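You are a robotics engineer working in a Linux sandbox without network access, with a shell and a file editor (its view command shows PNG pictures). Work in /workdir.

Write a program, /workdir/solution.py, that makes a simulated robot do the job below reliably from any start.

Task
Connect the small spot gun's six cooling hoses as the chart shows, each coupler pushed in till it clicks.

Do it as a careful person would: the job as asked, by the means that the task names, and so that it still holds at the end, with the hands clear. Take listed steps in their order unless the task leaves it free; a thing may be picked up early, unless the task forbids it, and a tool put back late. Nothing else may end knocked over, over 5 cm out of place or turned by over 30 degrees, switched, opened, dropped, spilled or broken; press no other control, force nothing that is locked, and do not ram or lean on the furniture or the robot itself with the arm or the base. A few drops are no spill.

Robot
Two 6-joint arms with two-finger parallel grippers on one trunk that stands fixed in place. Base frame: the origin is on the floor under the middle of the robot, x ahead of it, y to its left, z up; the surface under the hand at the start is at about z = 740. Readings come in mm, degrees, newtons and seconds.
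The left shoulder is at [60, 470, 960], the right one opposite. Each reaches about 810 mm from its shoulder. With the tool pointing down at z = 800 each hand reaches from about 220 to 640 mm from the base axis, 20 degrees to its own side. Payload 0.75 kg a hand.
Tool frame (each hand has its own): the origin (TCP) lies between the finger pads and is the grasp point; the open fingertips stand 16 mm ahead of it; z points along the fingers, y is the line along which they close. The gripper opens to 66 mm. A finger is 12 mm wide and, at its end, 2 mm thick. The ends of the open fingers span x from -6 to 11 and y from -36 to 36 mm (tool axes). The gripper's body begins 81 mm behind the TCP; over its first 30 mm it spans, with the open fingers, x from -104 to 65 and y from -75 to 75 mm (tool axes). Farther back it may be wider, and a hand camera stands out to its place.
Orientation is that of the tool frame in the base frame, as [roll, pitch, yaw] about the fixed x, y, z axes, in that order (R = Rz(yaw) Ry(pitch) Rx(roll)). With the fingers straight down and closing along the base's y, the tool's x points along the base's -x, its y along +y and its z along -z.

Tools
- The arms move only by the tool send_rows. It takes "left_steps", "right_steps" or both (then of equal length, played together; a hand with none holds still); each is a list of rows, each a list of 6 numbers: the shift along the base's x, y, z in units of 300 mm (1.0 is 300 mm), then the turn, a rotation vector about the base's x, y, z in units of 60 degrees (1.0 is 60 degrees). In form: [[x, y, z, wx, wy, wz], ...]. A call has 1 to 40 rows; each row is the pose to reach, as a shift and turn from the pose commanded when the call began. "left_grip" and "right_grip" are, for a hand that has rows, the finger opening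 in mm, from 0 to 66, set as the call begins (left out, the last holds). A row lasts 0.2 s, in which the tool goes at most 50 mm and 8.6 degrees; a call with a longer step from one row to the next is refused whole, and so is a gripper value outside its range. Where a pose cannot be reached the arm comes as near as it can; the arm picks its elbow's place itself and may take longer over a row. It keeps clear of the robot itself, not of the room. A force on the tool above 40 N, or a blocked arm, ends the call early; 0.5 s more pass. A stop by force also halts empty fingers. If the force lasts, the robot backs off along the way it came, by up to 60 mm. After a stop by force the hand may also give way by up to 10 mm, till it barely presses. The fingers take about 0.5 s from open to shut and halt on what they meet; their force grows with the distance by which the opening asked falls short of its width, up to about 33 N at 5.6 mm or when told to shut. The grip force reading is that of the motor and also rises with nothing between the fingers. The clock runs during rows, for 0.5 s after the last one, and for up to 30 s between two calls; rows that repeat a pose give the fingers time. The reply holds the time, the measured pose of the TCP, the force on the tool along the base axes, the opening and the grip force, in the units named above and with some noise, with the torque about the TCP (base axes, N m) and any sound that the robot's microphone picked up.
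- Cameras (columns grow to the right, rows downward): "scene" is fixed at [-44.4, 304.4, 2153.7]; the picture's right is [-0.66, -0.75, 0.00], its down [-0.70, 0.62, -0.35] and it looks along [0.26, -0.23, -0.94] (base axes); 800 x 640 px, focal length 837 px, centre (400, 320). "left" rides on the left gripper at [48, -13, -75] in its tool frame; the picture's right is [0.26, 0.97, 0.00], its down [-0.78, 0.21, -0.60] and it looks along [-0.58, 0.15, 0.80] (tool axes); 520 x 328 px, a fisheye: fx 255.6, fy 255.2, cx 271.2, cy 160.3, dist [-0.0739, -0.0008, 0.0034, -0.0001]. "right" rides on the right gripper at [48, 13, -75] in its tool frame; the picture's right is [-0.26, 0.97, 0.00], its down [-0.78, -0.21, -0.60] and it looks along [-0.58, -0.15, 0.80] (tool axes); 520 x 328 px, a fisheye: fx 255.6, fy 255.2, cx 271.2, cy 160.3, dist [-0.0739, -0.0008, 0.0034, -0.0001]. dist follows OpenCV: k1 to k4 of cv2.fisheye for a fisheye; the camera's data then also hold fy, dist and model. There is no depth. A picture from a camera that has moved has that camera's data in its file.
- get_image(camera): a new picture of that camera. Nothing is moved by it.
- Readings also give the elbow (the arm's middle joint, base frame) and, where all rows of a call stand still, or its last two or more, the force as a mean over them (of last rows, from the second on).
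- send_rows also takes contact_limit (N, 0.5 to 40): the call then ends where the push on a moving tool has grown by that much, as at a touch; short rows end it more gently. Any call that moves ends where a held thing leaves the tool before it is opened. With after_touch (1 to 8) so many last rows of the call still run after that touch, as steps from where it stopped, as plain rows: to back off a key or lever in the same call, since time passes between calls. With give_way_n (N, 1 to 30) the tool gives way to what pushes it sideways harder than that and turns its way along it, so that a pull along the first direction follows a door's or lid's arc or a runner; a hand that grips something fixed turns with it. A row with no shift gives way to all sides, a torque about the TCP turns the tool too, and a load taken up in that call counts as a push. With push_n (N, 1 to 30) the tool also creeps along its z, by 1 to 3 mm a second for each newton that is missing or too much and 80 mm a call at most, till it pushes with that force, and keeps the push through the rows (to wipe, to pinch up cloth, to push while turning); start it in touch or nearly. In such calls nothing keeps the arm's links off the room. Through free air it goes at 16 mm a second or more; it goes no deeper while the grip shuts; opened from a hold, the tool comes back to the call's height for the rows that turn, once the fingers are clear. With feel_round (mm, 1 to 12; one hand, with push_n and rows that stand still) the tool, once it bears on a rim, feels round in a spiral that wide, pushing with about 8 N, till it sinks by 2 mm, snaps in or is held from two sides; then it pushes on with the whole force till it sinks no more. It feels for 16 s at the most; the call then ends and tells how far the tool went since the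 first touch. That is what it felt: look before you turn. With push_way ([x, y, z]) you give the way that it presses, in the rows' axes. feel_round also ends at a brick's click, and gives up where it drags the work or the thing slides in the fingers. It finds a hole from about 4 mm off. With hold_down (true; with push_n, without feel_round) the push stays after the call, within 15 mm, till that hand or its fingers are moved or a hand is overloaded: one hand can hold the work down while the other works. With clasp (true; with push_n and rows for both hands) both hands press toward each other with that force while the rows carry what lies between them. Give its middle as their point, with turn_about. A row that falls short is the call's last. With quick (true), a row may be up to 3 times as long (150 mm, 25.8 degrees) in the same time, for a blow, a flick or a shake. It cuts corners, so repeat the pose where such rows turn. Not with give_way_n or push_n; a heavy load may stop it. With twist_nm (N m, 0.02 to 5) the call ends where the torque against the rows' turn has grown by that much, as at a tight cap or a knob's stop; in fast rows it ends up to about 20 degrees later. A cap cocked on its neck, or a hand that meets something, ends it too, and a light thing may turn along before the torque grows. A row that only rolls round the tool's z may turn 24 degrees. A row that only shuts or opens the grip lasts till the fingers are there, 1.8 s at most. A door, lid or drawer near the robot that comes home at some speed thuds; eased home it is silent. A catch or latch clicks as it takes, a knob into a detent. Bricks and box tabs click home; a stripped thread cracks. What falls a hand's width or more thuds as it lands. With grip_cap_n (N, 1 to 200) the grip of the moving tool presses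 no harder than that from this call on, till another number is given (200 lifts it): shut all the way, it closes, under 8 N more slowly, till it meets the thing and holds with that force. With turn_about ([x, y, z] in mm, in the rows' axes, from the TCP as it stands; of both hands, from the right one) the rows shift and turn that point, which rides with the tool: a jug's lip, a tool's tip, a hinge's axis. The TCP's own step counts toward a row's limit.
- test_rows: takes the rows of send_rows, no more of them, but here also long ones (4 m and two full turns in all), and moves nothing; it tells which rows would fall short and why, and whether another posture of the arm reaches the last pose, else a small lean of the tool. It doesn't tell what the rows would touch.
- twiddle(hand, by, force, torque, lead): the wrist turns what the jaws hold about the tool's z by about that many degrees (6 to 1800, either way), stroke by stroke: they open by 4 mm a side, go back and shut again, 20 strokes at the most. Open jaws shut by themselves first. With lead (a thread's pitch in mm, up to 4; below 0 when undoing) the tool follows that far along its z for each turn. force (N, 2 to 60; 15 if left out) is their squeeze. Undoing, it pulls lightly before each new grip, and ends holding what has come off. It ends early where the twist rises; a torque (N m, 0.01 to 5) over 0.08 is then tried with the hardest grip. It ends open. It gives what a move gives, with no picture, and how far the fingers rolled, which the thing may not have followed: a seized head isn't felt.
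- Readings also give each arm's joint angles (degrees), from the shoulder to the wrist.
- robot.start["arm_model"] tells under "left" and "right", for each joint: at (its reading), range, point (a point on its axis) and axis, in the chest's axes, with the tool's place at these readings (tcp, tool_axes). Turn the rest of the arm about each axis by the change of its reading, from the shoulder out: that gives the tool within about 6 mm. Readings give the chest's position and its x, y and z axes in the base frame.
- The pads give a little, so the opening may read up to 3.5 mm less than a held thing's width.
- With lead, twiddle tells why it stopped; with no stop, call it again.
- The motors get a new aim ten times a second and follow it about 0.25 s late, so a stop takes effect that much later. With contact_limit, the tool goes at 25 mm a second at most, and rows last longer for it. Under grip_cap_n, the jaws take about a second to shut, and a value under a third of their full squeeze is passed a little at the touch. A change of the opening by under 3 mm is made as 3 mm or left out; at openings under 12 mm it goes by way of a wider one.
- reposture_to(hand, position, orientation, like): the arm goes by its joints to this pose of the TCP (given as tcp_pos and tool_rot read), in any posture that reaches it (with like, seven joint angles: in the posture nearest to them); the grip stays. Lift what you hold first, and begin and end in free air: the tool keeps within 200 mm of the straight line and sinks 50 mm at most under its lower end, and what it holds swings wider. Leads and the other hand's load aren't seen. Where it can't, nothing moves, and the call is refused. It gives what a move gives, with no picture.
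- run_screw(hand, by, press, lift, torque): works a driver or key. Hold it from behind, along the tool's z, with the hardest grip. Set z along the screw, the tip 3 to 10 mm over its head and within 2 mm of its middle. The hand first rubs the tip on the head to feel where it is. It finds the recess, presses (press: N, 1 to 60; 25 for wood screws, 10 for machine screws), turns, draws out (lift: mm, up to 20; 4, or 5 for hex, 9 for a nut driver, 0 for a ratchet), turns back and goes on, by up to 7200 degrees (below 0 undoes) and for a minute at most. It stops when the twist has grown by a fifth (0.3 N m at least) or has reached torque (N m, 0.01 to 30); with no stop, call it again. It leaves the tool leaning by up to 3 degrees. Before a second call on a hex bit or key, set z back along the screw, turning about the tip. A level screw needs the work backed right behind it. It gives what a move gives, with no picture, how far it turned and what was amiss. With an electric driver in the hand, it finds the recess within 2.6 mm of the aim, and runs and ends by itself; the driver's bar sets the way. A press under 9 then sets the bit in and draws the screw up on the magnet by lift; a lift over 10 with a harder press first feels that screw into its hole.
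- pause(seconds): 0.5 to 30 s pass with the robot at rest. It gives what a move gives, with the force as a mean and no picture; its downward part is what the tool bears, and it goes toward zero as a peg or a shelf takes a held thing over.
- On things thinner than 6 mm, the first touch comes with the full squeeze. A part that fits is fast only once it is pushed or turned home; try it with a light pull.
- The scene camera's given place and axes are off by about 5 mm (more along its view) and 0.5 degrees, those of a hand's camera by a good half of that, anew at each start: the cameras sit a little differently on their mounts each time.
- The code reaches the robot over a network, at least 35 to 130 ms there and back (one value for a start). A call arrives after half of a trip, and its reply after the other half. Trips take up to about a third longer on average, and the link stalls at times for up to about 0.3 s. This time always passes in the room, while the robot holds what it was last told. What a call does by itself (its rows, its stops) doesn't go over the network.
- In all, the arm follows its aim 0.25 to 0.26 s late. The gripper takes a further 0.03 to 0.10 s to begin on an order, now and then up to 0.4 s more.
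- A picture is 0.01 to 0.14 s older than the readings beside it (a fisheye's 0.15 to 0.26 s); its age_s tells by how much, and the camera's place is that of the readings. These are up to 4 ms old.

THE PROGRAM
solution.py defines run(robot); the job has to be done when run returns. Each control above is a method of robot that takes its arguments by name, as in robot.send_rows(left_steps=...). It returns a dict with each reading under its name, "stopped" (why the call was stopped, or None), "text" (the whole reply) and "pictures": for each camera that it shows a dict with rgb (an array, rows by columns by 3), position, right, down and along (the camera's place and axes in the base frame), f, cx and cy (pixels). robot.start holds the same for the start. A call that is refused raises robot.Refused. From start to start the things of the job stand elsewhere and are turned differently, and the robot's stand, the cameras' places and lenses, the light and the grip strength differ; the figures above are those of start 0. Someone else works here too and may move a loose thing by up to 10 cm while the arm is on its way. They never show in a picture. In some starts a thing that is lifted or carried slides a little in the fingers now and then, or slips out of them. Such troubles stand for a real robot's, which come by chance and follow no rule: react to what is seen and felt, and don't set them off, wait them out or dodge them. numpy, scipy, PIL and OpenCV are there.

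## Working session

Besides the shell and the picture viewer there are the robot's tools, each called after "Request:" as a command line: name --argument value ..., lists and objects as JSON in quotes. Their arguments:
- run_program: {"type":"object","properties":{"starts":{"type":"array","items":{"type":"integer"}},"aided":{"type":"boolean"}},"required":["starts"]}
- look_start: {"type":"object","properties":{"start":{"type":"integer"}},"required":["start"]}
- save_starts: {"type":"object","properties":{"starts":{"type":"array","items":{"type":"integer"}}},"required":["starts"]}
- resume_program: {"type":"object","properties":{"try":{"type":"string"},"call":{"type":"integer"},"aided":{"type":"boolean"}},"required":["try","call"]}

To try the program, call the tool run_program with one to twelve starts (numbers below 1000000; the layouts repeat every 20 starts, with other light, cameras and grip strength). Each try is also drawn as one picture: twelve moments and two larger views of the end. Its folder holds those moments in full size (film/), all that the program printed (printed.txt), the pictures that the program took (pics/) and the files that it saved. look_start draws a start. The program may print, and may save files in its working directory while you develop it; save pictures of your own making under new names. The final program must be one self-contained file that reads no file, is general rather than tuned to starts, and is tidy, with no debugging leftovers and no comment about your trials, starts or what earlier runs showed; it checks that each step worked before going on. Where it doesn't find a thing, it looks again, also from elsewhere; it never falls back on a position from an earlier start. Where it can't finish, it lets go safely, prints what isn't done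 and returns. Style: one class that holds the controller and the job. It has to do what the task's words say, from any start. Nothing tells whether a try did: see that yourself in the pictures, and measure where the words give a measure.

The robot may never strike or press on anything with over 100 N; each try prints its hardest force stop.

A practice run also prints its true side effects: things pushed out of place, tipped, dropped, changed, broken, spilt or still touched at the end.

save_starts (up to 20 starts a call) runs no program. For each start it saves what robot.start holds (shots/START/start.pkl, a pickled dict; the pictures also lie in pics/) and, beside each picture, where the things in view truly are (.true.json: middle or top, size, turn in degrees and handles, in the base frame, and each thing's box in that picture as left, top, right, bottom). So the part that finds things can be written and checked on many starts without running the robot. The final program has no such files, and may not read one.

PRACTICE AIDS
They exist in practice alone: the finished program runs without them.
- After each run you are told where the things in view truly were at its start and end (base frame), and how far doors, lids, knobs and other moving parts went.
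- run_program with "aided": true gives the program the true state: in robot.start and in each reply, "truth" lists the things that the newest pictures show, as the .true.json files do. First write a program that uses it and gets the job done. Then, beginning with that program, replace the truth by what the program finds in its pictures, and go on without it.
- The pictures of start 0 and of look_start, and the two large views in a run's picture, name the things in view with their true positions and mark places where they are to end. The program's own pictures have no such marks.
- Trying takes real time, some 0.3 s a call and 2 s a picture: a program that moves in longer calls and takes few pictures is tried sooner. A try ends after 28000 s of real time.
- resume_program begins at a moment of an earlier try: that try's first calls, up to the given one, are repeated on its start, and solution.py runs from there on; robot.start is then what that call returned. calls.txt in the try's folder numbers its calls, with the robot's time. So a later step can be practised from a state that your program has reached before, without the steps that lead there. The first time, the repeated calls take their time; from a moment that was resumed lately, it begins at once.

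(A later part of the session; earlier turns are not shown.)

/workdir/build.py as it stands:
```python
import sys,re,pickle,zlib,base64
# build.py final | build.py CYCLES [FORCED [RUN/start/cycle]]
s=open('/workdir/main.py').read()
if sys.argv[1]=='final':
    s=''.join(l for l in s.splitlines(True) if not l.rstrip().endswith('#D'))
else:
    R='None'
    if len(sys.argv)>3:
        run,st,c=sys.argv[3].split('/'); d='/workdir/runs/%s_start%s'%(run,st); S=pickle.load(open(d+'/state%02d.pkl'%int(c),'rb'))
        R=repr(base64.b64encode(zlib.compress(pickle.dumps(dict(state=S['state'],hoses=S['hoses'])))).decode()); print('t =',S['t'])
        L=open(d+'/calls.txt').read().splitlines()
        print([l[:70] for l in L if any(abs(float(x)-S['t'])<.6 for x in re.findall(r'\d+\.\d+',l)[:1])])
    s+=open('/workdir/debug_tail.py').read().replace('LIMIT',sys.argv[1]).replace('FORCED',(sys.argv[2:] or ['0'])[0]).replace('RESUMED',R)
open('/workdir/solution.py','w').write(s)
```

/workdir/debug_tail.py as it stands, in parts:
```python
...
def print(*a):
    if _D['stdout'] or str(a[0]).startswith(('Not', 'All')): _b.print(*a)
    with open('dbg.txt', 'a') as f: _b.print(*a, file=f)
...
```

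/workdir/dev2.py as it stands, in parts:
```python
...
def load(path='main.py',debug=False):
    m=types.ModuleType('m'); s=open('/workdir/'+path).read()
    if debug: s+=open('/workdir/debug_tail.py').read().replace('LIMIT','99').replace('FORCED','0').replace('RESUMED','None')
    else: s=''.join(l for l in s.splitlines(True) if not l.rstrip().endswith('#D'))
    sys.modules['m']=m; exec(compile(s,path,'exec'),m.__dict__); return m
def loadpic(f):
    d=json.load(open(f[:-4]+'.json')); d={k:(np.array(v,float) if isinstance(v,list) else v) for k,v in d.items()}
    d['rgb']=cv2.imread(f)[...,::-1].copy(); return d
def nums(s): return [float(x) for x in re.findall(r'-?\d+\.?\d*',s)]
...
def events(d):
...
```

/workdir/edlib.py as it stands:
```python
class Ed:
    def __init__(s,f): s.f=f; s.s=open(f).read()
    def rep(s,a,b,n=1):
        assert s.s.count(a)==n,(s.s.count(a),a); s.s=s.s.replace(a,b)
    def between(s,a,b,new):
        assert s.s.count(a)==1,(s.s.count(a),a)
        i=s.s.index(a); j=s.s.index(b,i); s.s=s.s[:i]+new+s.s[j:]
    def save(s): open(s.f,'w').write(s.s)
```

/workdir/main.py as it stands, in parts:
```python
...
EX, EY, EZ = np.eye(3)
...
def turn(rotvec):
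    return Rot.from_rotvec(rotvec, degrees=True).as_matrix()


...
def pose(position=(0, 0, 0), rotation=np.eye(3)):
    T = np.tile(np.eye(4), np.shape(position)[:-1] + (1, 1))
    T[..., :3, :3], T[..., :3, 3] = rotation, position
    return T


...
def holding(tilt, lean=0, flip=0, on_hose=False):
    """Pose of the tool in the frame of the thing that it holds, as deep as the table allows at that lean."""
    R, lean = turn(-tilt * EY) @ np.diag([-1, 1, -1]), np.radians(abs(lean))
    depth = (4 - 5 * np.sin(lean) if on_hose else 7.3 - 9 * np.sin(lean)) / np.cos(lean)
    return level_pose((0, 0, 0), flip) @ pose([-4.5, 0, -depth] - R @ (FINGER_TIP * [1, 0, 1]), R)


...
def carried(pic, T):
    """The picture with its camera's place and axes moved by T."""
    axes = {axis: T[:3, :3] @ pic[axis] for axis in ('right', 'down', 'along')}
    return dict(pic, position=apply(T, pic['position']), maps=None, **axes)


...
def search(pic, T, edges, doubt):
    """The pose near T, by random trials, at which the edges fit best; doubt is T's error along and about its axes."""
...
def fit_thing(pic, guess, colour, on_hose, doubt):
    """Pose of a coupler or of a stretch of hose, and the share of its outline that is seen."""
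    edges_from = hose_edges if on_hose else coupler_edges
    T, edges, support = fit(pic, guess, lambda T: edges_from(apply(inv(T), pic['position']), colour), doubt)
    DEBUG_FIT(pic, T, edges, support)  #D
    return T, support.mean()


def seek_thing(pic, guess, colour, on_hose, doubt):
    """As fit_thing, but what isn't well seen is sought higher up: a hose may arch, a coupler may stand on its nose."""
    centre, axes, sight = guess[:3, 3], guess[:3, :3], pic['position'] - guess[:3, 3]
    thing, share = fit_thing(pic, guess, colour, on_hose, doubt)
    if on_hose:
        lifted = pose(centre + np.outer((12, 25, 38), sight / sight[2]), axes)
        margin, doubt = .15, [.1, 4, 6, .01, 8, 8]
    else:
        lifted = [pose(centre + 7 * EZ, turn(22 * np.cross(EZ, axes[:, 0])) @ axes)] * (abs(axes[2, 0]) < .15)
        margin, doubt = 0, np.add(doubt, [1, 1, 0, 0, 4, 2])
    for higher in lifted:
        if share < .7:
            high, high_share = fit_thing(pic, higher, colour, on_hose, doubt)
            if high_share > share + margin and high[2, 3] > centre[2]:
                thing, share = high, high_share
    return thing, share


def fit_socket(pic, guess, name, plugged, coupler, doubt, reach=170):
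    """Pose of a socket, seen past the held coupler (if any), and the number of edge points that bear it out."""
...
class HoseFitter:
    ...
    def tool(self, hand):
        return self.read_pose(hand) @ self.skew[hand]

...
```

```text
truly, at the end (base frame, mm): blue cooling hose middle [310.0, -26.0, 749.0]; blue hose coupler middle [389.0, 205.0, 749.0], turned 154.0 degrees; blue hose coupler middle [296.0, -273.0, 748.0], turned 0.0 degrees; blue cooling hose middle [296.0, 171.0, 745.0]; blue hose coupler middle [272.0, 420.0, 748.0], turned 1.0 degrees; blue hose coupler middle [323.0, -77.0, 748.0], turned 3.0 degrees; blue cooling hose middle [351.0, -13.0, 745.0]; blue hose coupler middle [357.0, 237.0, 748.0], turned 6.0 degrees; blue hose coupler middle [347.0, -263.0, 748.0], turned 1.0 degrees; red cooling hose middle [406.0, 184.0, 745.0]; red hose coupler middle [420.0, 434.0, 748.0], turned -2.0 degrees; red hose coupler middle [392.0, -65.0, 748.0], turned -3.0 degrees; red cooling hose middle [471.0, -109.0, 745.0]; red hose coupler middle [486.0, 140.0, 748.0], turned 15.0 degrees; red hose coupler middle [427.0, -355.0, 748.0], turned -12.0 degrees; red cooling hose middle [436.0, -113.0, 747.0]
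Traceback (most recent call last):
  File "solution.py", line 1653, in run
    try: s.run(); _top(s, None)
         ~~~~~^^
  File "solution.py", line 1531, in run
    if not self.carry_out(plan):
           ~~~~~~~~~~~~~~^^^^^^
  File "solution.py", line 1495, in carry_out
    if not (self.unplug(grasp) if grasp.seat else self.pick(grasp, firmly=bool(name))):
                                                  ~~~~~~~~~^^^^^^^^^^^^^^^^^^^^^^^^^^
  File "solution.py", line 1325, in pick
    hand, on_hose, thing = grasp.hand, grasp.on_hose, self.spot(grasp)
                                                      ~~~~~~~~~^^^^^^^
  File "solution.py", line 1318, in spot
    thing, share = seek_thing(pic, pose(centre + offset, axes), grasp.colour, grasp.on_hose, doubt)
                   ~~~~~~~~~~^^^^^^^^^^^^^^^^^^^^^^^^^^^^^^^^^^^^^^^^^^^^^^^^^^^^^^^^^^^^^^^^^^^^^^
  File "solution.py", line 757, in seek_thing
    lifted = [pose(centre + 7 * EZ, turn(22 * np.cross(EZ, axes[:, 0])) @ axes)] * (abs(axes[2, 0]) < .15)
             ~~~~~~~~~~~~~~~~~~~~~~~~~~~~~~~~~~~~~~~~~~~~~~~~~~~~~~~~~~~~~~~~~~~~^~~~~~~~~~~~~~~~~~~~~~~~~
TypeError: can't multiply sequence by non-int of type 'numpy.bool'

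start 86: the program crashed; ended at 55 s after 34 calls; force stops 0; side effects: none; picture: runs/032_start86/film.png
truly, at the start (base frame, mm): blue cooling hose middle [224.0, -25.0, 745.0]; blue hose coupler middle [206.0, 224.0, 748.0], turned 12.0 degrees; blue hose coupler middle [219.0, -274.0, 748.0], turned -1.0 degrees; blue cooling hose middle [254.0, 108.0, 745.0]; blue hose coupler middle [246.0, 358.0, 748.0], turned 7.0 degrees; blue hose coupler middle [255.0, -142.0, 748.0], turned 2.0 degrees; blue cooling hose middle [386.0, -68.0, 745.0]; blue hose coupler middle [455.0, 173.0, 748.0], turned -12.0 degrees; blue hose coupler middle [321.0, -309.0, 748.0], turned -10.0 degrees; red cooling hose middle [312.0, 45.0, 745.0]; red hose coupler middle [292.0, 294.0, 748.0], turned 4.0 degrees; red hose coupler middle [331.0, -204.0, 748.0], turned -179.0 degrees; red cooling hose middle [365.0, -61.0, 748.0]; red hose coupler middle [314.0, 183.0, 748.0], turned 21.0 degrees; red hose coupler middle [389.0, -309.0, 748.0], turned 2.0 degrees; red cooling hose middle [416.0, -24.0, 748.0]
truly, at the end (base frame, mm): blue cooling hose middle [224.0, -25.0, 745.0]; blue hose coupler middle [206.0, 224.0, 748.0], turned 12.0 degrees; blue hose coupler middle [219.0, -274.0, 748.0], turned -1.0 degrees; blue cooling hose middle [254.0, 108.0, 745.0]; blue hose coupler middle [246.0, 358.0, 748.0], turned 7.0 degrees; blue hose coupler middle [255.0, -142.0, 748.0], turned 2.0 degrees; blue cooling hose middle [386.0, -68.0, 745.0]; blue hose coupler middle [455.0, 173.0, 748.0], turned -12.0 degrees; blue hose coupler middle [321.0, -309.0, 748.0], turned -10.0 degrees; red cooling hose middle [312.0, 45.0, 745.0]; red hose coupler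 middle [292.0, 294.0, 748.0], turned 4.0 degrees; red hose coupler middle [331.0, -204.0, 748.0], turned -179.0 degrees; red cooling hose middle [365.0, -61.0, 748.0]; red hose coupler middle [314.0, 183.0, 748.0], turned 21.0 degrees; red hose coupler middle [389.0, -309.0, 748.0], turned 2.0 degrees; red cooling hose middle [416.0, -24.0, 748.0]
Traceback (most recent call last):
  File "solution.py", line 1653, in run
    try: s.run(); _top(s, None)
         ~~~~~^^
  File "solution.py", line 1531, in run
    if not self.carry_out(plan):
           ~~~~~~~~~~~~~~^^^^^^
  File "solution.py", line 1495, in carry_out
    if not (self.unplug(grasp) if grasp.seat else self.pick(grasp, firmly=bool(name))):
                                                  ~~~~~~~~~^^^^^^^^^^^^^^^^^^^^^^^^^^
  File "solution.py", line 1325, in pick
    hand, on_hose, thing = grasp.hand, grasp.on_hose, self.spot(grasp)
                                                      ~~~~~~~~~^^^^^^^
  File "solution.py", line 1318, in spot
    thing, share = seek_thing(pic, pose(centre + offset, axes), grasp.colour, grasp.on_hose, doubt)
                   ~~~~~~~~~~^^^^^^^^^^^^^^^^^^^^^^^^^^^^^^^^^^^^^^^^^^^^^^^^^^^^^^^^^^^^^^^^^^^^^^
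  File "solution.py", line 757, in seek_thing
    lifted = [pose(centre + 7 * EZ, turn(22 * np.cross(EZ, axes[:, 0])) @ axes)] * (abs(axes[2, 0]) < .15)
             ~~~~~~~~~~~~~~~~~~~~~~~~~~~~~~~~~~~~~~~~~~~~~~~~~~~~~~~~~~~~~~~~~~~~^~~~~~~~~~~~~~~~~~~~~~~~~
TypeError: can't multiply sequence by non-int of type 'numpy.bool'

start 87: the program crashed; ended at 53 s after 32 calls; force stops 0; side effects: none; picture: runs/032_start87/film.png
truly, at the start (base frame, mm): blue cooling hose middle [244.0, -104.0, 745.0]; blue hose coupler middle [244.0, 146.0, 748.0], turned 0.0 degrees; blue hose coupler middle [245.0, -354.0, 748.0], turned 0.0 degrees; blue cooling hose middle [272.0, 108.0, 745.0]; blue hose coupler middle [277.0, 358.0, 748.0], turned -1.0 degrees; blue hose coupler middle [268.0, -142.0, 748.0], turned -1.0 degrees; blue cooling hose middle [301.0, -150.0, 745.0]; blue hose coupler middle [311.0, 100.0, 748.0], turned -1.0 degrees; blue hose coupler middle [292.0, -400.0, 748.0], turned -1.0 degrees; red cooling hose middle [468.0, 13.0, 745.0]; red hose coupler middle [475.0, 263.0, 748.0], turned 0.0 degrees; red hose coupler middle [458.0, -237.0, 748.0], turned -2.0 degrees; red cooling hose middle [505.0, -129.0, 747.0]; red hose coupler middle [487.0, 120.0, 748.0], turned 5.0 degrees; red hose coupler middle [522.0, -378.0, 749.0], turned -84.0 degrees; red cooling hose middle [371.0, 99.0, 745.0]
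truly, at the end (base frame, mm): blue cooling hose middle [244.0, -104.0, 745.0]; blue hose coupler middle [244.0, 146.0, 748.0], turned 0.0 degrees; blue hose coupler middle [245.0, -354.0, 748.0], turned 0.0 degrees; blue cooling hose middle [272.0, 108.0, 745.0]; blue hose coupler middle [277.0, 358.0, 748.0], turned -1.0 degrees; blue hose coupler middle [268.0, -142.0, 748.0], turned -1.0 degrees; blue cooling hose middle [301.0, -150.0, 745.0]; blue hose coupler middle [311.0, 100.0, 748.0], turned -1.0 degrees; blue hose coupler middle [292.0, -400.0, 748.0], turned -1.0 degrees; red cooling hose middle [468.0, 13.0, 745.0]; red hose coupler middle [475.0, 263.0, 748.0], turned 0.0 degrees; red hose coupler middle [458.0, -237.0, 748.0], turned -2.0 degrees; red cooling hose middle [505.0, -129.0, 747.0]; red hose coupler middle [487.0, 120.0, 748.0], turned 5.0 degrees; red hose coupler middle [522.0, -378.0, 749.0], turned -84.0 degrees; red cooling hose middle [371.0, 99.0, 745.0]
Traceback (most recent call last):
  File "solution.py", line 1653, in run
    try: s.run(); _top(s, None)
         ~~~~~^^
  File "solution.py", line 1531, in run
    if not self.carry_out(plan):
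           ~~~~~~~~~~~~~~^^^^^^
  File "solution.py", line 1495, in carry_out
    if not (self.unplug(grasp) if grasp.seat else self.pick(grasp, firmly=bool(name))):
                                                  ~~~~~~~~~^^^^^^^^^^^^^^^^^^^^^^^^^^
  File "solution.py", line 1325, in pick
    hand, on_hose, thing = grasp.hand, grasp.on_hose, self.spot(grasp)
                                                      ~~~~~~~~~^^^^^^^
  File "solution.py", line 1318, in spot
    thing, share = seek_thing(pic, pose(centre + offset, axes), grasp.colour, grasp.on_hose, doubt)
                   ~~~~~~~~~~^^^^^^^^^^^^^^^^^^^^^^^^^^^^^^^^^^^^^^^^^^^^^^^^^^^^^^^^^^^^^^^^^^^^^^
  File "solution.py", line 757, in seek_thing
    lifted = [pose(centre + 7 * EZ, turn(22 * np.cross(EZ, axes[:, 0])) @ axes)] * (abs(axes[2, 0]) < .15)
             ~~~~~~~~~~~~~~~~~~~~~~~~~~~~~~~~~~~~~~~~~~~~~~~~~~~~~~~~~~~~~~~~~~~~^~~~~~~~~~~~~~~~~~~~~~~~~
TypeError: can't multiply sequence by non-int of type 'numpy.bool'

start 88: the program crashed; ended at 55 s after 32 calls; force stops 0; side effects: none; picture: runs/032_start88/film.png
truly, at the start (base frame, mm): blue cooling hose middle [280.0, -22.0, 745.0]; blue hose coupler middle [278.0, 228.0, 748.0], turned 0.0 degrees; blue hose coupler middle [281.0, -272.0, 748.0], turned 0.0 degrees; blue cooling hose middle [321.0, 150.0, 745.0]; blue hose coupler middle [311.0, 400.0, 748.0], turned 2.0 degrees; blue hose coupler middle [331.0, -99.0, 748.0], turned 2.0 degrees; blue cooling hose middle [466.0, -14.0, 749.0]; blue hose coupler middle [491.0, 234.0, 750.0], turned 173.0 degrees; blue hose coupler middle [451.0, -263.0, 748.0], turned -3.0 degrees; red cooling hose middle [427.0, 209.0, 748.0]; red hose coupler middle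 [390.0, 455.0, 748.0], turned -1.0 degrees; red hose coupler middle [488.0, -33.0, 749.0], turned -163.0 degrees; red cooling hose middle [478.0, 129.0, 747.0]; red hose coupler middle [521.0, 375.0, 748.0], turned -4.0 degrees; red hose coupler middle [423.0, -115.0, 748.0], turned -9.0 degrees; red cooling hose middle [495.0, 150.0, 745.0]
truly, at the end (base frame, mm): blue cooling hose middle [280.0, -22.0, 745.0]; blue hose coupler middle [278.0, 228.0, 748.0], turned 0.0 degrees; blue hose coupler middle [281.0, -272.0, 748.0], turned 0.0 degrees; blue cooling hose middle [321.0, 150.0, 745.0]; blue hose coupler middle [311.0, 400.0, 748.0], turned 2.0 degrees; blue hose coupler middle [331.0, -99.0, 748.0], turned 2.0 degrees; blue cooling hose middle [466.0, -14.0, 749.0]; blue hose coupler middle [491.0, 234.0, 750.0], turned 173.0 degrees; blue hose coupler middle [451.0, -263.0, 748.0], turned -3.0 degrees; red cooling hose middle [427.0, 209.0, 748.0]; red hose coupler middle [390.0, 455.0, 748.0], turned -1.0 degrees; red hose coupler middle [488.0, -33.0, 749.0], turned -163.0 degrees; red cooling hose middle [478.0, 129.0, 747.0]; red hose coupler middle [521.0, 375.0, 748.0], turned -4.0 degrees; red cooling hose middle [495.0, 150.0, 745.0]; red hose coupler middle [459.0, 397.0, 749.0], turned -176.0 degrees
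Traceback (most recent call last):
  File "solution.py", line 1653, in run
    try: s.run(); _top(s, None)
         ~~~~~^^
  File "solution.py", line 1531, in run
    if not self.carry_out(plan):
           ~~~~~~~~~~~~~~^^^^^^
  File "solution.py", line 1495, in carry_out
    if not (self.unplug(grasp) if grasp.seat else self.pick(grasp, firmly=bool(name))):
                                                  ~~~~~~~~~^^^^^^^^^^^^^^^^^^^^^^^^^^
  File "solution.py", line 1325, in pick
    hand, on_hose, thing = grasp.hand, grasp.on_hose, self.spot(grasp)
                                                      ~~~~~~~~~^^^^^^^
  File "solution.py", line 1318, in spot
    thing, share = seek_thing(pic, pose(centre + offset, axes), grasp.colour, grasp.on_hose, doubt)
                   ~~~~~~~~~~^^^^^^^^^^^^^^^^^^^^^^^^^^^^^^^^^^^^^^^^^^^^^^^^^^^^^^^^^^^^^^^^^^^^^^
  File "solution.py", line 757, in seek_thing
    lifted = [pose(centre + 7 * EZ, turn(22 * np.cross(EZ, axes[:, 0])) @ axes)] * (abs(axes[2, 0]) < .15)
             ~~~~~~~~~~~~~~~~~~~~~~~~~~~~~~~~~~~~~~~~~~~~~~~~~~~~~~~~~~~~~~~~~~~~^~~~~~~~~~~~~~~~~~~~~~~~~
TypeError: can't multiply sequence by non-int of type 'numpy.bool'

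start 89: the program crashed; ended at 54 s after 32 calls; force stops 0; side effects: none; picture: runs/032_start89/film.png
truly, at the start (base frame, mm): blue cooling hose middle [251.0, -143.0, 745.0]; blue hose coupler middle [217.0, 105.0, 748.0], turned 8.0 degrees; blue hose coupler middle [285.0, -390.0, 748.0], turned 8.0 degrees; blue cooling hose middle [253.0, 56.0, 745.0]; blue hose coupler middle [234.0, 306.0, 748.0], turned 4.0 degrees; blue hose coupler middle [271.0, -193.0, 748.0], turned 4.0 degrees; blue cooling hose middle [454.0, -168.0, 751.0]; blue hose coupler middle [468.0, 78.0, 748.0], turned -4.0 degrees; blue hose coupler middle [394.0, -408.0, 748.0], turned 144.0 degrees; red cooling hose middle [300.0, 68.0, 745.0]; red hose coupler middle [272.0, 317.0, 748.0], turned 7.0 degrees; red hose coupler middle [328.0, -180.0, 748.0], turned 7.0 degrees; red cooling hose middle [411.0, -146.0, 748.0]; red hose coupler middle [365.0, 100.0, 748.0], turned 14.0 degrees; red hose coupler middle [460.0, -391.0, 749.0], turned -75.0 degrees; red cooling hose middle [441.0, 103.0, 745.0]
truly, at the end (base frame, mm): blue cooling hose middle [251.0, -143.0, 745.0]; blue hose coupler middle [217.0, 105.0, 748.0], turned 8.0 degrees; blue hose coupler middle [285.0, -390.0, 748.0], turned 8.0 degrees; blue cooling hose middle [253.0, 56.0, 745.0]; blue hose coupler middle [234.0, 306.0, 748.0], turned 4.0 degrees; blue hose coupler middle [271.0, -193.0, 748.0], turned 4.0 degrees; blue cooling hose middle [454.0, -168.0, 751.0]; blue hose coupler middle [468.0, 78.0, 748.0], turned -4.0 degrees; blue hose coupler middle [394.0, -408.0, 748.0], turned 144.0 degrees; red cooling hose middle [300.0, 68.0, 745.0]; red hose coupler middle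 [272.0, 317.0, 748.0], turned 7.0 degrees; red hose coupler middle [328.0, -180.0, 748.0], turned 7.0 degrees; red cooling hose middle [411.0, -146.0, 748.0]; red hose coupler middle [365.0, 100.0, 748.0], turned 14.0 degrees; red hose coupler middle [460.0, -391.0, 749.0], turned -75.0 degrees; red cooling hose middle [441.0, 103.0, 745.0]
Traceback (most recent call last):
  File "solution.py", line 1653, in run
    try: s.run(); _top(s, None)
         ~~~~~^^
  File "solution.py", line 1531, in run
    if not self.carry_out(plan):
           ~~~~~~~~~~~~~~^^^^^^
  File "solution.py", line 1495, in carry_out
    if not (self.unplug(grasp) if grasp.seat else self.pick(grasp, firmly=bool(name))):
                                                  ~~~~~~~~~^^^^^^^^^^^^^^^^^^^^^^^^^^
  File "solution.py", line 1325, in pick
    hand, on_hose, thing = grasp.hand, grasp.on_hose, self.spot(grasp)
                                                      ~~~~~~~~~^^^^^^^
  File "solution.py", line 1318, in spot
    thing, share = seek_thing(pic, pose(centre + offset, axes), grasp.colour, grasp.on_hose, doubt)
                   ~~~~~~~~~~^^^^^^^^^^^^^^^^^^^^^^^^^^^^^^^^^^^^^^^^^^^^^^^^^^^^^^^^^^^^^^^^^^^^^^
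  File "solution.py", line 757, in seek_thing
    lifted = [pose(centre + 7 * EZ, turn(22 * np.cross(EZ, axes[:, 0])) @ axes)] * (abs(axes[2, 0]) < .15)
             ~~~~~~~~~~~~~~~~~~~~~~~~~~~~~~~~~~~~~~~~~~~~~~~~~~~~~~~~~~~~~~~~~~~~^~~~~~~~~~~~~~~~~~~~~~~~~
TypeError: can't multiply sequence by non-int of type 'numpy.bool'

start 90: the program crashed; ended at 55 s after 32 calls; force stops 0; side effects: none; picture: runs/032_start90/film.png
truly, at the start (base frame, mm): blue cooling hose middle [250.0, -7.0, 745.0]; blue hose coupler middle [246.0, 243.0, 748.0], turned 1.0 degrees; blue hose coupler middle [254.0, -257.0, 748.0], turned 1.0 degrees; blue cooling hose middle [281.0, 139.0, 745.0]; blue hose coupler middle [305.0, 388.0, 748.0], turned -8.0 degrees; blue hose coupler middle [266.0, -110.0, 748.0], turned -6.0 degrees; blue cooling hose middle [403.0, -49.0, 751.0]; blue hose coupler middle [478.0, 186.0, 749.0], turned 160.0 degrees; blue hose coupler middle [393.0, -294.0, 748.0], turned 8.0 degrees; red cooling hose middle [370.0, 208.0, 745.0]; red hose coupler middle [366.0, 458.0, 748.0], turned -1.0 degrees; red hose coupler middle [405.0, -38.0, 748.0], turned 18.0 degrees; red cooling hose middle [477.0, -25.0, 745.0]; red hose coupler middle [453.0, 224.0, 748.0], turned 17.0 degrees; red hose coupler middle [500.0, -274.0, 748.0], turned 10.0 degrees; red cooling hose middle [435.0, 210.0, 745.0]
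truly, at the end (base frame, mm): blue cooling hose middle [250.0, -7.0, 745.0]; blue hose coupler middle [246.0, 243.0, 748.0], turned 1.0 degrees; blue hose coupler middle [254.0, -257.0, 748.0], turned 1.0 degrees; blue cooling hose middle [281.0, 139.0, 745.0]; blue hose coupler middle [305.0, 388.0, 748.0], turned -8.0 degrees; blue hose coupler middle [266.0, -110.0, 748.0], turned -6.0 degrees; blue cooling hose middle [403.0, -49.0, 751.0]; blue hose coupler middle [478.0, 186.0, 749.0], turned 160.0 degrees; blue hose coupler middle [393.0, -294.0, 748.0], turned 8.0 degrees; red cooling hose middle [370.0, 208.0, 745.0]; red hose coupler middle [366.0, 458.0, 748.0], turned -1.0 degrees; red hose coupler middle [405.0, -38.0, 748.0], turned 18.0 degrees; red cooling hose middle [477.0, -25.0, 745.0]; red hose coupler middle [453.0, 224.0, 748.0], turned 17.0 degrees; red hose coupler middle [500.0, -274.0, 748.0], turned 10.0 degrees; red cooling hose middle [435.0, 210.0, 745.0]
Traceback (most recent call last):
  File "solution.py", line 1653, in run
    try: s.run(); _top(s, None)
         ~~~~~^^
  File "solution.py", line 1531, in run
    if not self.carry_out(plan):
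           ~~~~~~~~~~~~~~^^^^^^
  File "solution.py", line 1495, in carry_out
    if not (self.unplug(grasp) if grasp.seat else self.pick(grasp, firmly=bool(name))):
                                                  ~~~~~~~~~^^^^^^^^^^^^^^^^^^^^^^^^^^
  File "solution.py", line 1325, in pick
    hand, on_hose, thing = grasp.hand, grasp.on_hose, self.spot(grasp)
                                                      ~~~~~~~~~^^^^^^^
  File "solution.py", line 1318, in spot
    thing, share = seek_thing(pic, pose(centre + offset, axes), grasp.colour, grasp.on_hose, doubt)
                   ~~~~~~~~~~^^^^^^^^^^^^^^^^^^^^^^^^^^^^^^^^^^^^^^^^^^^^^^^^^^^^^^^^^^^^^^^^^^^^^^
  File "solution.py", line 757, in seek_thing
    lifted = [pose(centre + 7 * EZ, turn(22 * np.cross(EZ, axes[:, 0])) @ axes)] * (abs(axes[2, 0]) < .15)
             ~~~~~~~~~~~~~~~~~~~~~~~~~~~~~~~~~~~~~~~~~~~~~~~~~~~~~~~~~~~~~~~~~~~~^~~~~~~~~~~~~~~~~~~~~~~~~
TypeError: can't multiply sequence by non-int of type 'numpy.bool'

start 91: the program crashed; ended at 58 s after 34 calls; force stops 0; side effects: none; picture: runs/032_start91/film.png
truly, at the start (base frame, mm): blue cooling hose middle [286.0, -90.0, 745.0]; blue hose coupler middle [276.0, 159.0, 748.0], turned 2.0 degrees; blue hose coupler middle [295.0, -340.0, 748.0], turned 2.0 degrees; blue cooling hose middle [309.0, -3.0, 745.0]; blue hose coupler middle [307.0, 247.0, 748.0], turned 1.0 degrees; blue hose coupler middle [311.0, -253.0, 748.0], turned 1.0 degrees; blue cooling hose middle [360.0, -56.0, 745.0]; blue hose coupler middle [358.0, 194.0, 748.0], turned 0.0 degrees; blue hose coupler middle [361.0, -306.0, 748.0], turned 0.0 degrees; red cooling hose middle [397.0, 20.0, 745.0]; red hose coupler middle [418.0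, 269.0, 748.0], turned -4.0 degrees; red hose coupler middle [376.0, -229.0, 748.0], turned -4.0 degrees; red cooling hose middle [480.0, -134.0, 745.0]; red hose coupler middle [525.0, 111.0, 748.0], turned -12.0 degrees; red hose coupler middle [418.0, -376.0, 748.0], turned -16.0 degrees; red cooling hose middle [488.0, -43.0, 748.0]
truly, at the end (base frame, mm): blue cooling hose middle [286.0, -90.0, 745.0]; blue hose coupler middle [276.0, 159.0, 748.0], turned 2.0 degrees; blue hose coupler middle [295.0, -340.0, 748.0], turned 2.0 degrees; blue cooling hose middle [309.0, -3.0, 745.0]; blue hose coupler middle [307.0, 247.0, 748.0], turned 1.0 degrees; blue hose coupler middle [311.0, -253.0, 748.0], turned 1.0 degrees; blue cooling hose middle [360.0, -56.0, 745.0]; blue hose coupler middle [358.0, 194.0, 748.0], turned 0.0 degrees; blue hose coupler middle [361.0, -306.0, 748.0], turned 0.0 degrees; red cooling hose middle [397.0, 20.0, 745.0]; red hose coupler middle [418.0, 269.0, 748.0], turned -4.0 degrees; red hose coupler middle [376.0, -229.0, 748.0], turned -4.0 degrees; red cooling hose middle [480.0, -134.0, 745.0]; red hose coupler middle [525.0, 111.0, 748.0], turned -12.0 degrees; red hose coupler middle [418.0, -376.0, 748.0], turned -16.0 degrees; red cooling hose middle [488.0, -43.0, 748.0]
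Traceback (most recent call last):
  File "solution.py", line 1653, in run
    try: s.run(); _top(s, None)
         ~~~~~^^
  File "solution.py", line 1531, in run
    if not self.carry_out(plan):
           ~~~~~~~~~~~~~~^^^^^^
  File "solution.py", line 1495, in carry_out
    if not (self.unplug(grasp) if grasp.seat else self.pick(grasp, firmly=bool(name))):
                                                  ~~~~~~~~~^^^^^^^^^^^^^^^^^^^^^^^^^^
  File "solution.py", line 1325, in pick
    hand, on_hose, thing = grasp.hand, grasp.on_hose, self.spot(grasp)
                                                      ~~~~~~~~~^^^^^^^
  File "solution.py", line 1318, in spot
    thing, share = seek_thing(pic, pose(centre + offset, axes), grasp.colour, grasp.on_hose, doubt)
                   ~~~~~~~~~~^^^^^^^^^^^^^^^^^^^^^^^^^^^^^^^^^^^^^^^^^^^^^^^^^^^^^^^^^^^^^^^^^^^^^^
  File "solution.py", line 757, in seek_thing
    lifted = [pose(centre + 7 * EZ, turn(22 * np.cross(EZ, axes[:, 0])) @ axes)] * (abs(axes[2, 0]) < .15)
             ~~~~~~~~~~~~~~~~~~~~~~~~~~~~~~~~~~~~~~~~~~~~~~~~~~~~~~~~~~~~~~~~~~~~^~~~~~~~~~~~~~~~~~~~~~~~~
TypeError: can't multiply sequence by non-int of type 'numpy.bool'

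start 94: the program crashed; ended at 56 s after 32 calls; force stops 0; side effects: none; picture: runs/032_start94/film.png
truly, at the start (base frame, mm): blue cooling hose middle [261.0, -72.0, 746.0]; blue hose coupler middle [217.0, 171.0, 749.0], turned -71.0 degrees; blue hose coupler middle [246.0, -319.0, 748.0], turned -12.0 degrees; blue cooling hose middle [219.0, 23.0, 745.0]; blue hose coupler middle [236.0, 272.0, 748.0], turned -3.0 degrees; blue hose coupler middle [210.0, -225.0, 748.0], turned -1.0 degrees; blue cooling hose middle [302.0, -53.0, 745.0]; blue hose coupler middle [293.0, 197.0, 748.0], turned 9.0 degrees; blue hose coupler middle [302.0, -303.0, 748.0], turned 3.0 degrees; red cooling hose middle [426.0, 120.0, 745.0]; red hose coupler middle [422.0, 370.0, 748.0], turned 4.0 degrees; red hose coupler middle [430.0, -130.0, 748.0], turned 1.0 degrees; red cooling hose middle [369.0, -5.0, 745.0]; red hose coupler middle [377.0, 245.0, 748.0], turned 6.0 degrees; red hose coupler middle [361.0, -254.0, 748.0], turned -1.0 degrees; red cooling hose middle [418.0, 34.0, 749.0]
truly, at the end (base frame, mm): blue cooling hose middle [261.0, -72.0, 746.0]; blue hose coupler middle [217.0, 171.0, 749.0], turned -71.0 degrees; blue hose coupler middle [246.0, -319.0, 748.0], turned -12.0 degrees; blue cooling hose middle [219.0, 23.0, 745.0]; blue hose coupler middle [236.0, 272.0, 748.0], turned -3.0 degrees; blue hose coupler middle [210.0, -225.0, 748.0], turned -1.0 degrees; blue cooling hose middle [302.0, -53.0, 745.0]; blue hose coupler middle [293.0, 197.0, 748.0], turned 9.0 degrees; blue hose coupler middle [302.0, -303.0, 748.0], turned 3.0 degrees; red cooling hose middle [426.0, 120.0, 745.0]; red hose coupler middle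 [422.0, 370.0, 748.0], turned 4.0 degrees; red hose coupler middle [430.0, -130.0, 748.0], turned 1.0 degrees; red cooling hose middle [369.0, -5.0, 745.0]; red hose coupler middle [377.0, 245.0, 748.0], turned 6.0 degrees; red hose coupler middle [361.0, -254.0, 748.0], turned -1.0 degrees; red cooling hose middle [418.0, 34.0, 749.0]
Traceback (most recent call last):
  File "solution.py", line 1653, in run
    try: s.run(); _top(s, None)
         ~~~~~^^
  File "solution.py", line 1531, in run
    if not self.carry_out(plan):
           ~~~~~~~~~~~~~~^^^^^^
  File "solution.py", line 1495, in carry_out
    if not (self.unplug(grasp) if grasp.seat else self.pick(grasp, firmly=bool(name))):
                                                  ~~~~~~~~~^^^^^^^^^^^^^^^^^^^^^^^^^^
  File "solution.py", line 1325, in pick
    hand, on_hose, thing = grasp.hand, grasp.on_hose, self.spot(grasp)
                                                      ~~~~~~~~~^^^^^^^
  File "solution.py", line 1318, in spot
    thing, share = seek_thing(pic, pose(centre + offset, axes), grasp.colour, grasp.on_hose, doubt)
                   ~~~~~~~~~~^^^^^^^^^^^^^^^^^^^^^^^^^^^^^^^^^^^^^^^^^^^^^^^^^^^^^^^^^^^^^^^^^^^^^^
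  File "solution.py", line 757, in seek_thing
    lifted = [pose(centre + 7 * EZ, turn(22 * np.cross(EZ, axes[:, 0])) @ axes)] * (abs(axes[2, 0]) < .15)
             ~~~~~~~~~~~~~~~~~~~~~~~~~~~~~~~~~~~~~~~~~~~~~~~~~~~~~~~~~~~~~~~~~~~~^~~~~~~~~~~~~~~~~~~~~~~~~
TypeError: can't multiply sequence by non-int of type 'numpy.bool'

start 99: the program crashed; ended at 55 s after 32 calls; force stops 0; side effects: none; picture: runs/032_start99/film.png
truly, at the start (base frame, mm): blue cooling hose middle [269.0, 30.0, 745.0]; blue hose coupler middle [266.0, 280.0, 748.0], turned 1.0 degrees; blue hose coupler middle [272.0, -220.0, 748.0], turned 1.0 degrees; blue cooling hose middle [340.0, 97.0, 745.0]; blue hose coupler middle [354.0, 347.0, 748.0], turned 0.0 degrees; blue hose coupler middle [330.0, -152.0, 748.0], turned 0.0 degrees; blue cooling hose middle [387.0, -137.0, 748.0]; blue hose coupler middle [350.0, 110.0, 748.0], turned 3.0 degrees; blue hose coupler middle [435.0, -382.0, 748.0], turned 19.0 degrees; red cooling hose middle [386.0, 44.0, 745.0]; red hose coupler middle [391.0, 293.0, 748.0], turned -2.0 degrees; red hose coupler middle [378.0, -206.0, 748.0], turned 4.0 degrees; red cooling hose middle [438.0, 11.0, 745.0]; red hose coupler middle [431.0, 261.0, 748.0], turned 4.0 degrees; red hose coupler middle [445.0, -238.0, 748.0], turned 5.0 degrees; red cooling hose middle [477.0, 103.0, 745.0]
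truly, at the end (base frame, mm): blue cooling hose middle [269.0, 30.0, 745.0]; blue hose coupler middle [266.0, 280.0, 748.0], turned 1.0 degrees; blue hose coupler middle [272.0, -220.0, 748.0], turned 1.0 degrees; blue cooling hose middle [340.0, 97.0, 745.0]; blue hose coupler middle [354.0, 347.0, 748.0], turned 0.0 degrees; blue hose coupler middle [330.0, -152.0, 748.0], turned 0.0 degrees; blue cooling hose middle [387.0, -137.0, 748.0]; blue hose coupler middle [350.0, 110.0, 748.0], turned 3.0 degrees; blue hose coupler middle [435.0, -382.0, 748.0], turned 19.0 degrees; red cooling hose middle [386.0, 44.0, 745.0]; red hose coupler middle [391.0, 293.0, 748.0], turned -2.0 degrees; red hose coupler middle [378.0, -206.0, 748.0], turned 4.0 degrees; red cooling hose middle [438.0, 11.0, 745.0]; red hose coupler middle [431.0, 261.0, 748.0], turned 4.0 degrees; red hose coupler middle [445.0, -238.0, 748.0], turned 5.0 degrees; red cooling hose middle [477.0, 103.0, 745.0]
Traceback (most recent call last):
  File "solution.py", line 1653, in run
    try: s.run(); _top(s, None)
         ~~~~~^^
  File "solution.py", line 1531, in run
    if not self.carry_out(plan):
           ~~~~~~~~~~~~~~^^^^^^
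  File "solution.py", line 1495, in carry_out
    if not (self.unplug(grasp) if grasp.seat else self.pick(grasp, firmly=bool(name))):
                                                  ~~~~~~~~~^^^^^^^^^^^^^^^^^^^^^^^^^^
  File "solution.py", line 1325, in pick
    hand, on_hose, thing = grasp.hand, grasp.on_hose, self.spot(grasp)
                                                      ~~~~~~~~~^^^^^^^
  File "solution.py", line 1318, in spot
    thing, share = seek_thing(pic, pose(centre + offset, axes), grasp.colour, grasp.on_hose, doubt)
                   ~~~~~~~~~~^^^^^^^^^^^^^^^^^^^^^^^^^^^^^^^^^^^^^^^^^^^^^^^^^^^^^^^^^^^^^^^^^^^^^^
  File "solution.py", line 757, in seek_thing
    lifted = [pose(centre + 7 * EZ, turn(22 * np.cross(EZ, axes[:, 0])) @ axes)] * (abs(axes[2, 0]) < .15)
             ~~~~~~~~~~~~~~~~~~~~~~~~~~~~~~~~~~~~~~~~~~~~~~~~~~~~~~~~~~~~~~~~~~~~^~~~~~~~~~~~~~~~~~~~~~~~~
TypeError: can't multiply sequence by non-int of type 'numpy.bool'
```

```bash
cd /workdir && cat > e51.py <<'EOF'
from edlib import Ed
e=Ed('main.py')
e.rep("lifted = [pose(centre + 7 * EZ, turn(22 * np.cross(EZ, axes[:, 0])) @ axes)] * (abs(axes[2, 0]) < .15)","lifted = pose([centre + 7 * EZ], turn(22 * np.cross(EZ, axes[:, 0])) @ axes)")
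e.rep("margin, doubt = 0, np.add(doubt, [1, 1, 0, 0, 4, 2])","margin, doubt = 0, [5, 4, 5, .01, 7, 7]")
e.save()
EOF
python3 e51.py && cat > t49.py <<'EOF'
# seek_thing on the near pictures of hose grips (rough guess from the camera's mount)
from dev2 import *
m=load()
for run in sys.argv[1:]:
  for d in sorted(glob.glob('runs/%s_start*'%run)):
    T=open(d+'/dbg.txt').read().split('\n== ')[1:]
    for f,c,h,l in events(d):
        if ' hose ' in h and l.startswith('  near'):
            pic=m.carried(loadpic(f),m.pose()); left='left' in f; s=1 if left else -1
            C=np.column_stack([[.26*s,.97,0],[-.78,.21*s,-.6],[-.58,.15*s,.8]]); Rw=np.column_stack([pic['right'],pic['down'],pic['along']])
            U,_,V=np.linalg.svd(Rw@np.linalg.inv(C)); R=U@V; tool=m.pose(pic['position']-R@[48,-13*s,-75],R)
            tilt=nums(re.search(r'tilt \S+',h).group(0))[0]; lean=nums(re.search(r'lean \S+',h).group(0))[0]
            g=tool@np.linalg.inv(m.holding(tilt,lean,180*('flip' in h),True)@m.pose(-20*m.EZ)); col='red' if ' red ' in h else 'blue'
            a,sa=m.fit_thing(pic,g,col,True,[.1,3,3,.01,1,4]); b,sb=m.seek_thing(pic,g,col,True,[.1,3,3,.01,1,4])
            w=re.search(r'width (\S+)',T[c-1])
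            if sa<.7: print(d[5:],c,'was %.2f'%nums(l)[-1],'flat %.2f dz %.0f'%(sa,a[2,3]-g[2,3]),'seek %.2f dz %.0f'%(sb,b[2,3]-g[2,3]),w and w[1],'FAILED'*('FAILED' in T[c-1]))
m.seek_thing(pic,g,col,False,[4,3,5,.01,3,5]); print('coupler branch ran')
EOF
python3 t49.py 024 025 031 2>&1 | tail -50
```

```text
024_start27 28 was 0.97 flat 0.44 dz 0 seek 0.44 dz 0 6.2 
024_start27 29 was 1.00 flat 0.36 dz -1 seek 0.53 dz 15 6.2 
024_start27 32 was 0.89 flat 0.42 dz -0 seek 0.66 dz 24 6.2 
024_start27 35 was 0.61 flat 0.29 dz -1 seek 0.66 dz 37 6.2 
024_start27 36 was 1.00 flat 0.42 dz 0 seek 0.42 dz 0 6.2 
024_start27 40 was 0.81 flat 0.42 dz 1 seek 0.78 dz 13 6.2 
024_start27 43 was 1.00 flat 0.67 dz 0 seek 0.67 dz 0 6.2 
024_start27 44 was 0.69 flat 0.22 dz -0 seek 0.69 dz 37 6.5 
024_start27 45 was 0.94 flat 0.47 dz 1 seek 0.89 dz 11 6.5 
024_start28 2 was 1.00 flat 0.49 dz 2 seek 0.49 dz 2 6.7 
024_start28 25 was 0.81 flat 0.64 dz 3 seek 0.64 dz 3 6.2 
024_start29 3 was 0.94 flat 0.64 dz -1 seek 0.64 dz -1 6.7 
024_start29 18 was 1.00 flat 0.03 dz -0 seek 0.03 dz -0 7.0 
024_start29 28 was 0.81 flat 0.35 dz -0 seek 0.35 dz -0 6.4 
024_start29 37 was 0.67 flat 0.31 dz -0 seek 0.31 dz -0 6.4 
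024_start30 3 was 0.97 flat 0.28 dz 1 seek 0.64 dz 21 6.3 
024_start30 6 was 1.00 flat 0.08 dz -2 seek 0.31 dz 26 6.3 
024_start30 12 was 0.19 flat 0.03 dz 1 seek 0.03 dz 1 None FAILED
024_start30 25 was 0.58 flat 0.64 dz 0 seek 0.64 dz 0 6.3 
024_start30 27 was 0.58 flat 0.56 dz 1 seek 0.56 dz 1 10.2 
024_start30 30 was 0.65 flat 0.60 dz 1 seek 0.60 dz 1 10.2 
024_start30 38 was 0.39 flat 0.64 dz -2 seek 0.64 dz -2 6.3 
024_start31 5 was 1.00 flat 0.58 dz -1 seek 0.58 dz -1 6.5 
024_start31 7 was 1.00 flat 0.39 dz 0 seek 0.56 dz 51 6.5 
024_start31 20 was 0.69 flat 0.67 dz 3 seek 0.67 dz 3 12.2 FAILED
024_start31 21 was 0.58 flat 0.50 dz 0 seek 0.50 dz 0 7.4 
024_start31 22 was 0.42 flat 0.59 dz 2 seek 0.85 dz 7 22.8 FAILED
024_start31 23 was 0.56 flat 0.58 dz 1 seek 0.58 dz 1 6.1 
024_start31 24 was 0.75 flat 0.67 dz 1 seek 0.67 dz 1 6.5 
024_start31 25 was 0.48 flat 0.51 dz 0 seek 0.51 dz 0 5.1 
025_start47 21 was 0.86 flat 0.61 dz 2 seek 0.61 dz 2 4.8 
025_start47 23 was 0.50 flat 0.50 dz 1 seek 0.50 dz 1 13.4 FAILED
025_start48 10 was 0.92 flat 0.33 dz 1 seek 1.00 dz 13 6.5 
025_start48 11 was 0.38 flat 0.52 dz -1 seek 0.52 dz -1 6.8 
025_start48 20 was 0.50 flat 0.50 dz 0 seek 0.97 dz 19 5.0 
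025_start50 10 was 0.64 flat 0.58 dz -0 seek 0.89 dz 25 6.2 
025_start50 14 was 0.81 flat 0.67 dz -2 seek 0.67 dz -2 6.9 
025_start51 45 was 0.86 flat 0.58 dz 2 seek 0.97 dz 10 10.1 
025_start57 5 was 0.03 flat 0.25 dz 2 seek 0.69 dz 15 None FAILED
031_start60 23 was 0.94 flat 0.61 dz 2 seek 0.89 dz 11 6.2 
031_start62 22 was 0.97 flat 0.61 dz 3 seek 0.78 dz 10 6.2 
031_start64 10 was 0.50 flat 0.54 dz -0 seek 0.97 dz 24 3.8 FAILED
031_start67 8 was 0.92 flat 0.58 dz -1 seek 0.58 dz -1 6.7 
031_start67 17 was 1.00 flat 0.44 dz 3 seek 0.44 dz 3 6.4 
031_start71 8 was 0.47 flat 0.36 dz 0 seek 0.36 dz 0 4.3 FAILED
031_start71 9 was 0.50 flat 0.28 dz 1 seek 0.75 dz 24 4.0 FAILED
031_start71 10 was 0.33 flat 0.17 dz -0 seek 0.17 dz -0 None FAILED
031_start71 12 was 0.31 flat 0.39 dz -2 seek 0.56 dz 44 None FAILED
031_start71 13 was 0.72 flat 0.25 dz -0 seek 0.25 dz -0 10.1 
coupler branch ran
```

```bash
cd /workdir && cat > e52.py <<'EOF'
from edlib import Ed
e=Ed('main.py')
e.between("def seek_thing(","def fit_socket(",'''def seek_thing(pic, guess, colour, on_hose, doubt):
    """As fit_thing, but what isn't well seen is sought higher up: a hose may arch, a coupler may stand on its nose."""
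    centre, axes, sight = guess[:3, 3], guess[:3, :3], pic['position'] - guess[:3, 3]
    thing, share = fit_thing(pic, guess, colour, on_hose, doubt)
    if on_hose:
        guesses, doubt = pose(centre + np.outer((3, 13, 25, 38), sight / sight[2]), axes), [.1, 4, 5, .01, 8, 8]
    else:
        guesses, doubt = pose([centre + 7 * EZ], turn(22 * np.cross(EZ, axes[:, 0])) @ axes), [5, 4, 5, .01, 7, 7]
    for higher in guesses:
        if share < .7:
            high, high_share = fit_thing(pic, higher, colour, on_hose, doubt)
            if high_share > share + .15 * on_hose and high[2, 3] > centre[2] - 1:
                thing, share = high, high_share
    return thing, share


''')
e.save()
EOF
python3 e52.py && python3 t49.py 025 031 2>&1 | tail -20 && python3 build.py 3
```

```text
025_start47 21 was 0.86 flat 0.61 dz 2 seek 0.83 dz 7 4.8 
025_start47 23 was 0.50 flat 0.50 dz 1 seek 0.50 dz 1 13.4 FAILED
025_start48 10 was 0.92 flat 0.33 dz 1 seek 0.97 dz 12 6.5 
025_start48 11 was 0.38 flat 0.52 dz -1 seek 0.52 dz -1 6.8 
025_start48 20 was 0.50 flat 0.50 dz 0 seek 0.94 dz 18 5.0 
025_start50 10 was 0.64 flat 0.58 dz -0 seek 0.75 dz 23 6.2 
025_start50 14 was 0.81 flat 0.67 dz -2 seek 0.67 dz -2 6.9 
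025_start51 45 was 0.86 flat 0.58 dz 2 seek 0.78 dz 8 10.1 
025_start57 5 was 0.03 flat 0.25 dz 2 seek 0.61 dz 10 None FAILED
031_start60 23 was 0.94 flat 0.61 dz 2 seek 0.89 dz 8 6.2 
031_start62 22 was 0.97 flat 0.61 dz 3 seek 0.92 dz 8 6.2 
031_start64 10 was 0.50 flat 0.54 dz -0 seek 0.92 dz 24 3.8 FAILED
031_start67 8 was 0.92 flat 0.58 dz -1 seek 0.58 dz -1 6.7 
031_start67 17 was 1.00 flat 0.44 dz 3 seek 0.44 dz 3 6.4 
031_start71 8 was 0.47 flat 0.36 dz 0 seek 0.36 dz 0 4.3 FAILED
031_start71 9 was 0.50 flat 0.28 dz 1 seek 0.69 dz 24 4.0 FAILED
031_start71 10 was 0.33 flat 0.17 dz -0 seek 0.33 dz 4 None FAILED
031_start71 12 was 0.31 flat 0.39 dz -2 seek 0.56 dz 44 None FAILED
031_start71 13 was 0.72 flat 0.25 dz -0 seek 0.25 dz -0 10.1 
coupler branch ran
```

Request:
run_program --starts '[87]'

```text
start 87: the program ran to its end; ended at 142 s after 78 calls; force stops 0; side effects: none; picture: runs/033_start87/film.png
truly, at the start (base frame, mm): blue cooling hose middle [244.0, -104.0, 745.0]; blue hose coupler middle [244.0, 146.0, 748.0], turned 0.0 degrees; blue hose coupler middle [245.0, -354.0, 748.0], turned 0.0 degrees; blue cooling hose middle [272.0, 108.0, 745.0]; blue hose coupler middle [277.0, 358.0, 748.0], turned -1.0 degrees; blue hose coupler middle [268.0, -142.0, 748.0], turned -1.0 degrees; blue cooling hose middle [301.0, -150.0, 745.0]; blue hose coupler middle [311.0, 100.0, 748.0], turned -1.0 degrees; blue hose coupler middle [292.0, -400.0, 748.0], turned -1.0 degrees; red cooling hose middle [468.0, 13.0, 745.0]; red hose coupler middle [475.0, 263.0, 748.0], turned 0.0 degrees; red hose coupler middle [458.0, -237.0, 748.0], turned -2.0 degrees; red cooling hose middle [505.0, -129.0, 747.0]; red hose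 coupler middle [487.0, 120.0, 748.0], turned 5.0 degrees; red hose coupler middle [522.0, -378.0, 749.0], turned -84.0 degrees; red cooling hose middle [371.0, 99.0, 745.0]
truly, at the end (base frame, mm): blue cooling hose middle [244.0, -104.0, 745.0]; blue hose coupler middle [244.0, 146.0, 748.0], turned 0.0 degrees; blue hose coupler middle [245.0, -354.0, 748.0], turned 0.0 degrees; blue cooling hose middle [273.0, 108.0, 745.0]; blue hose coupler middle [277.0, 358.0, 748.0], turned -1.0 degrees; blue hose coupler middle [268.0, -142.0, 749.0], turned 179.0 degrees; blue cooling hose middle [301.0, -150.0, 745.0]; blue hose coupler middle [312.0, 100.0, 749.0], turned 178.0 degrees; blue hose coupler middle [292.0, -400.0, 748.0], turned -2.0 degrees; red cooling hose middle [338.0, -79.0, 748.0]; red hose coupler middle [450.0, 143.0, 749.0], turned -31.0 degrees; red hose coupler middle [265.0, -317.0, 748.0], turned -9.0 degrees; red cooling hose middle [505.0, -129.0, 747.0]; red hose coupler middle [487.0, 120.0, 748.0], turned 5.0 degrees; red hose coupler middle [522.0, -378.0, 749.0], turned -84.0 degrees; red cooling hose middle [259.0, 53.0, 750.0]
cycle limit
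```

```bash
cd /workdir && grep -E "^==|aside|hover|near" runs/033_start87/dbg.txt | cut -c1-200; python3 build.py 50
```

```text
== 1 t=43 real=44 286 left red (358,348) yaw 102 end tilt 0 lean 0 flip -> ~ (251,391) yaw 94
  aside 7.0 0.89
  hover: reg [-2.  -5.   1.3] 0.89 fit [-2.2 -4.7 -4.3] [-0.  -0.2 -0.1] clear 0.9
  near: fit [-2.2 -5.4 -4.4] [-0.  -0.3  0.5] 0.84
== 2 t=76 real=90 285 right red (335,-99) yaw -83 end tilt 20 lean 0 -> ~ (268,-195) yaw -89
  aside 6.1 0.93
  hover: reg [ 3.5 -9.5 -1.9] 0.93 fit [ 1.7 -7.4 -4.4] [-0.  -3.2  0.6] clear 0.81
  near: fit [ 2.  -6.8 -3.4] [-0.  -3.9  1.1] 0.78
== 3 t=110 real=138 398 right red (458,-238) yaw -94 end tilt 0 lean 24 flip -> ~ (268,-315) yaw -100
  aside -8.5 0.91
  hover: reg [ 2.7 -2.2 -2.6] 0.91 fit [ 6.5 -3.6 -6.2] [-0.  -1.7  0.1] clear 0.86
  near: fit [ 6.9 -3.2 -4.2] [-0.  -1.8  0.2] 0.85
== 4 t=142 real=190 313 left red (450,143) yaw 58 end tilt 20 lean -12 -> ~ (300,240) yaw 88
```

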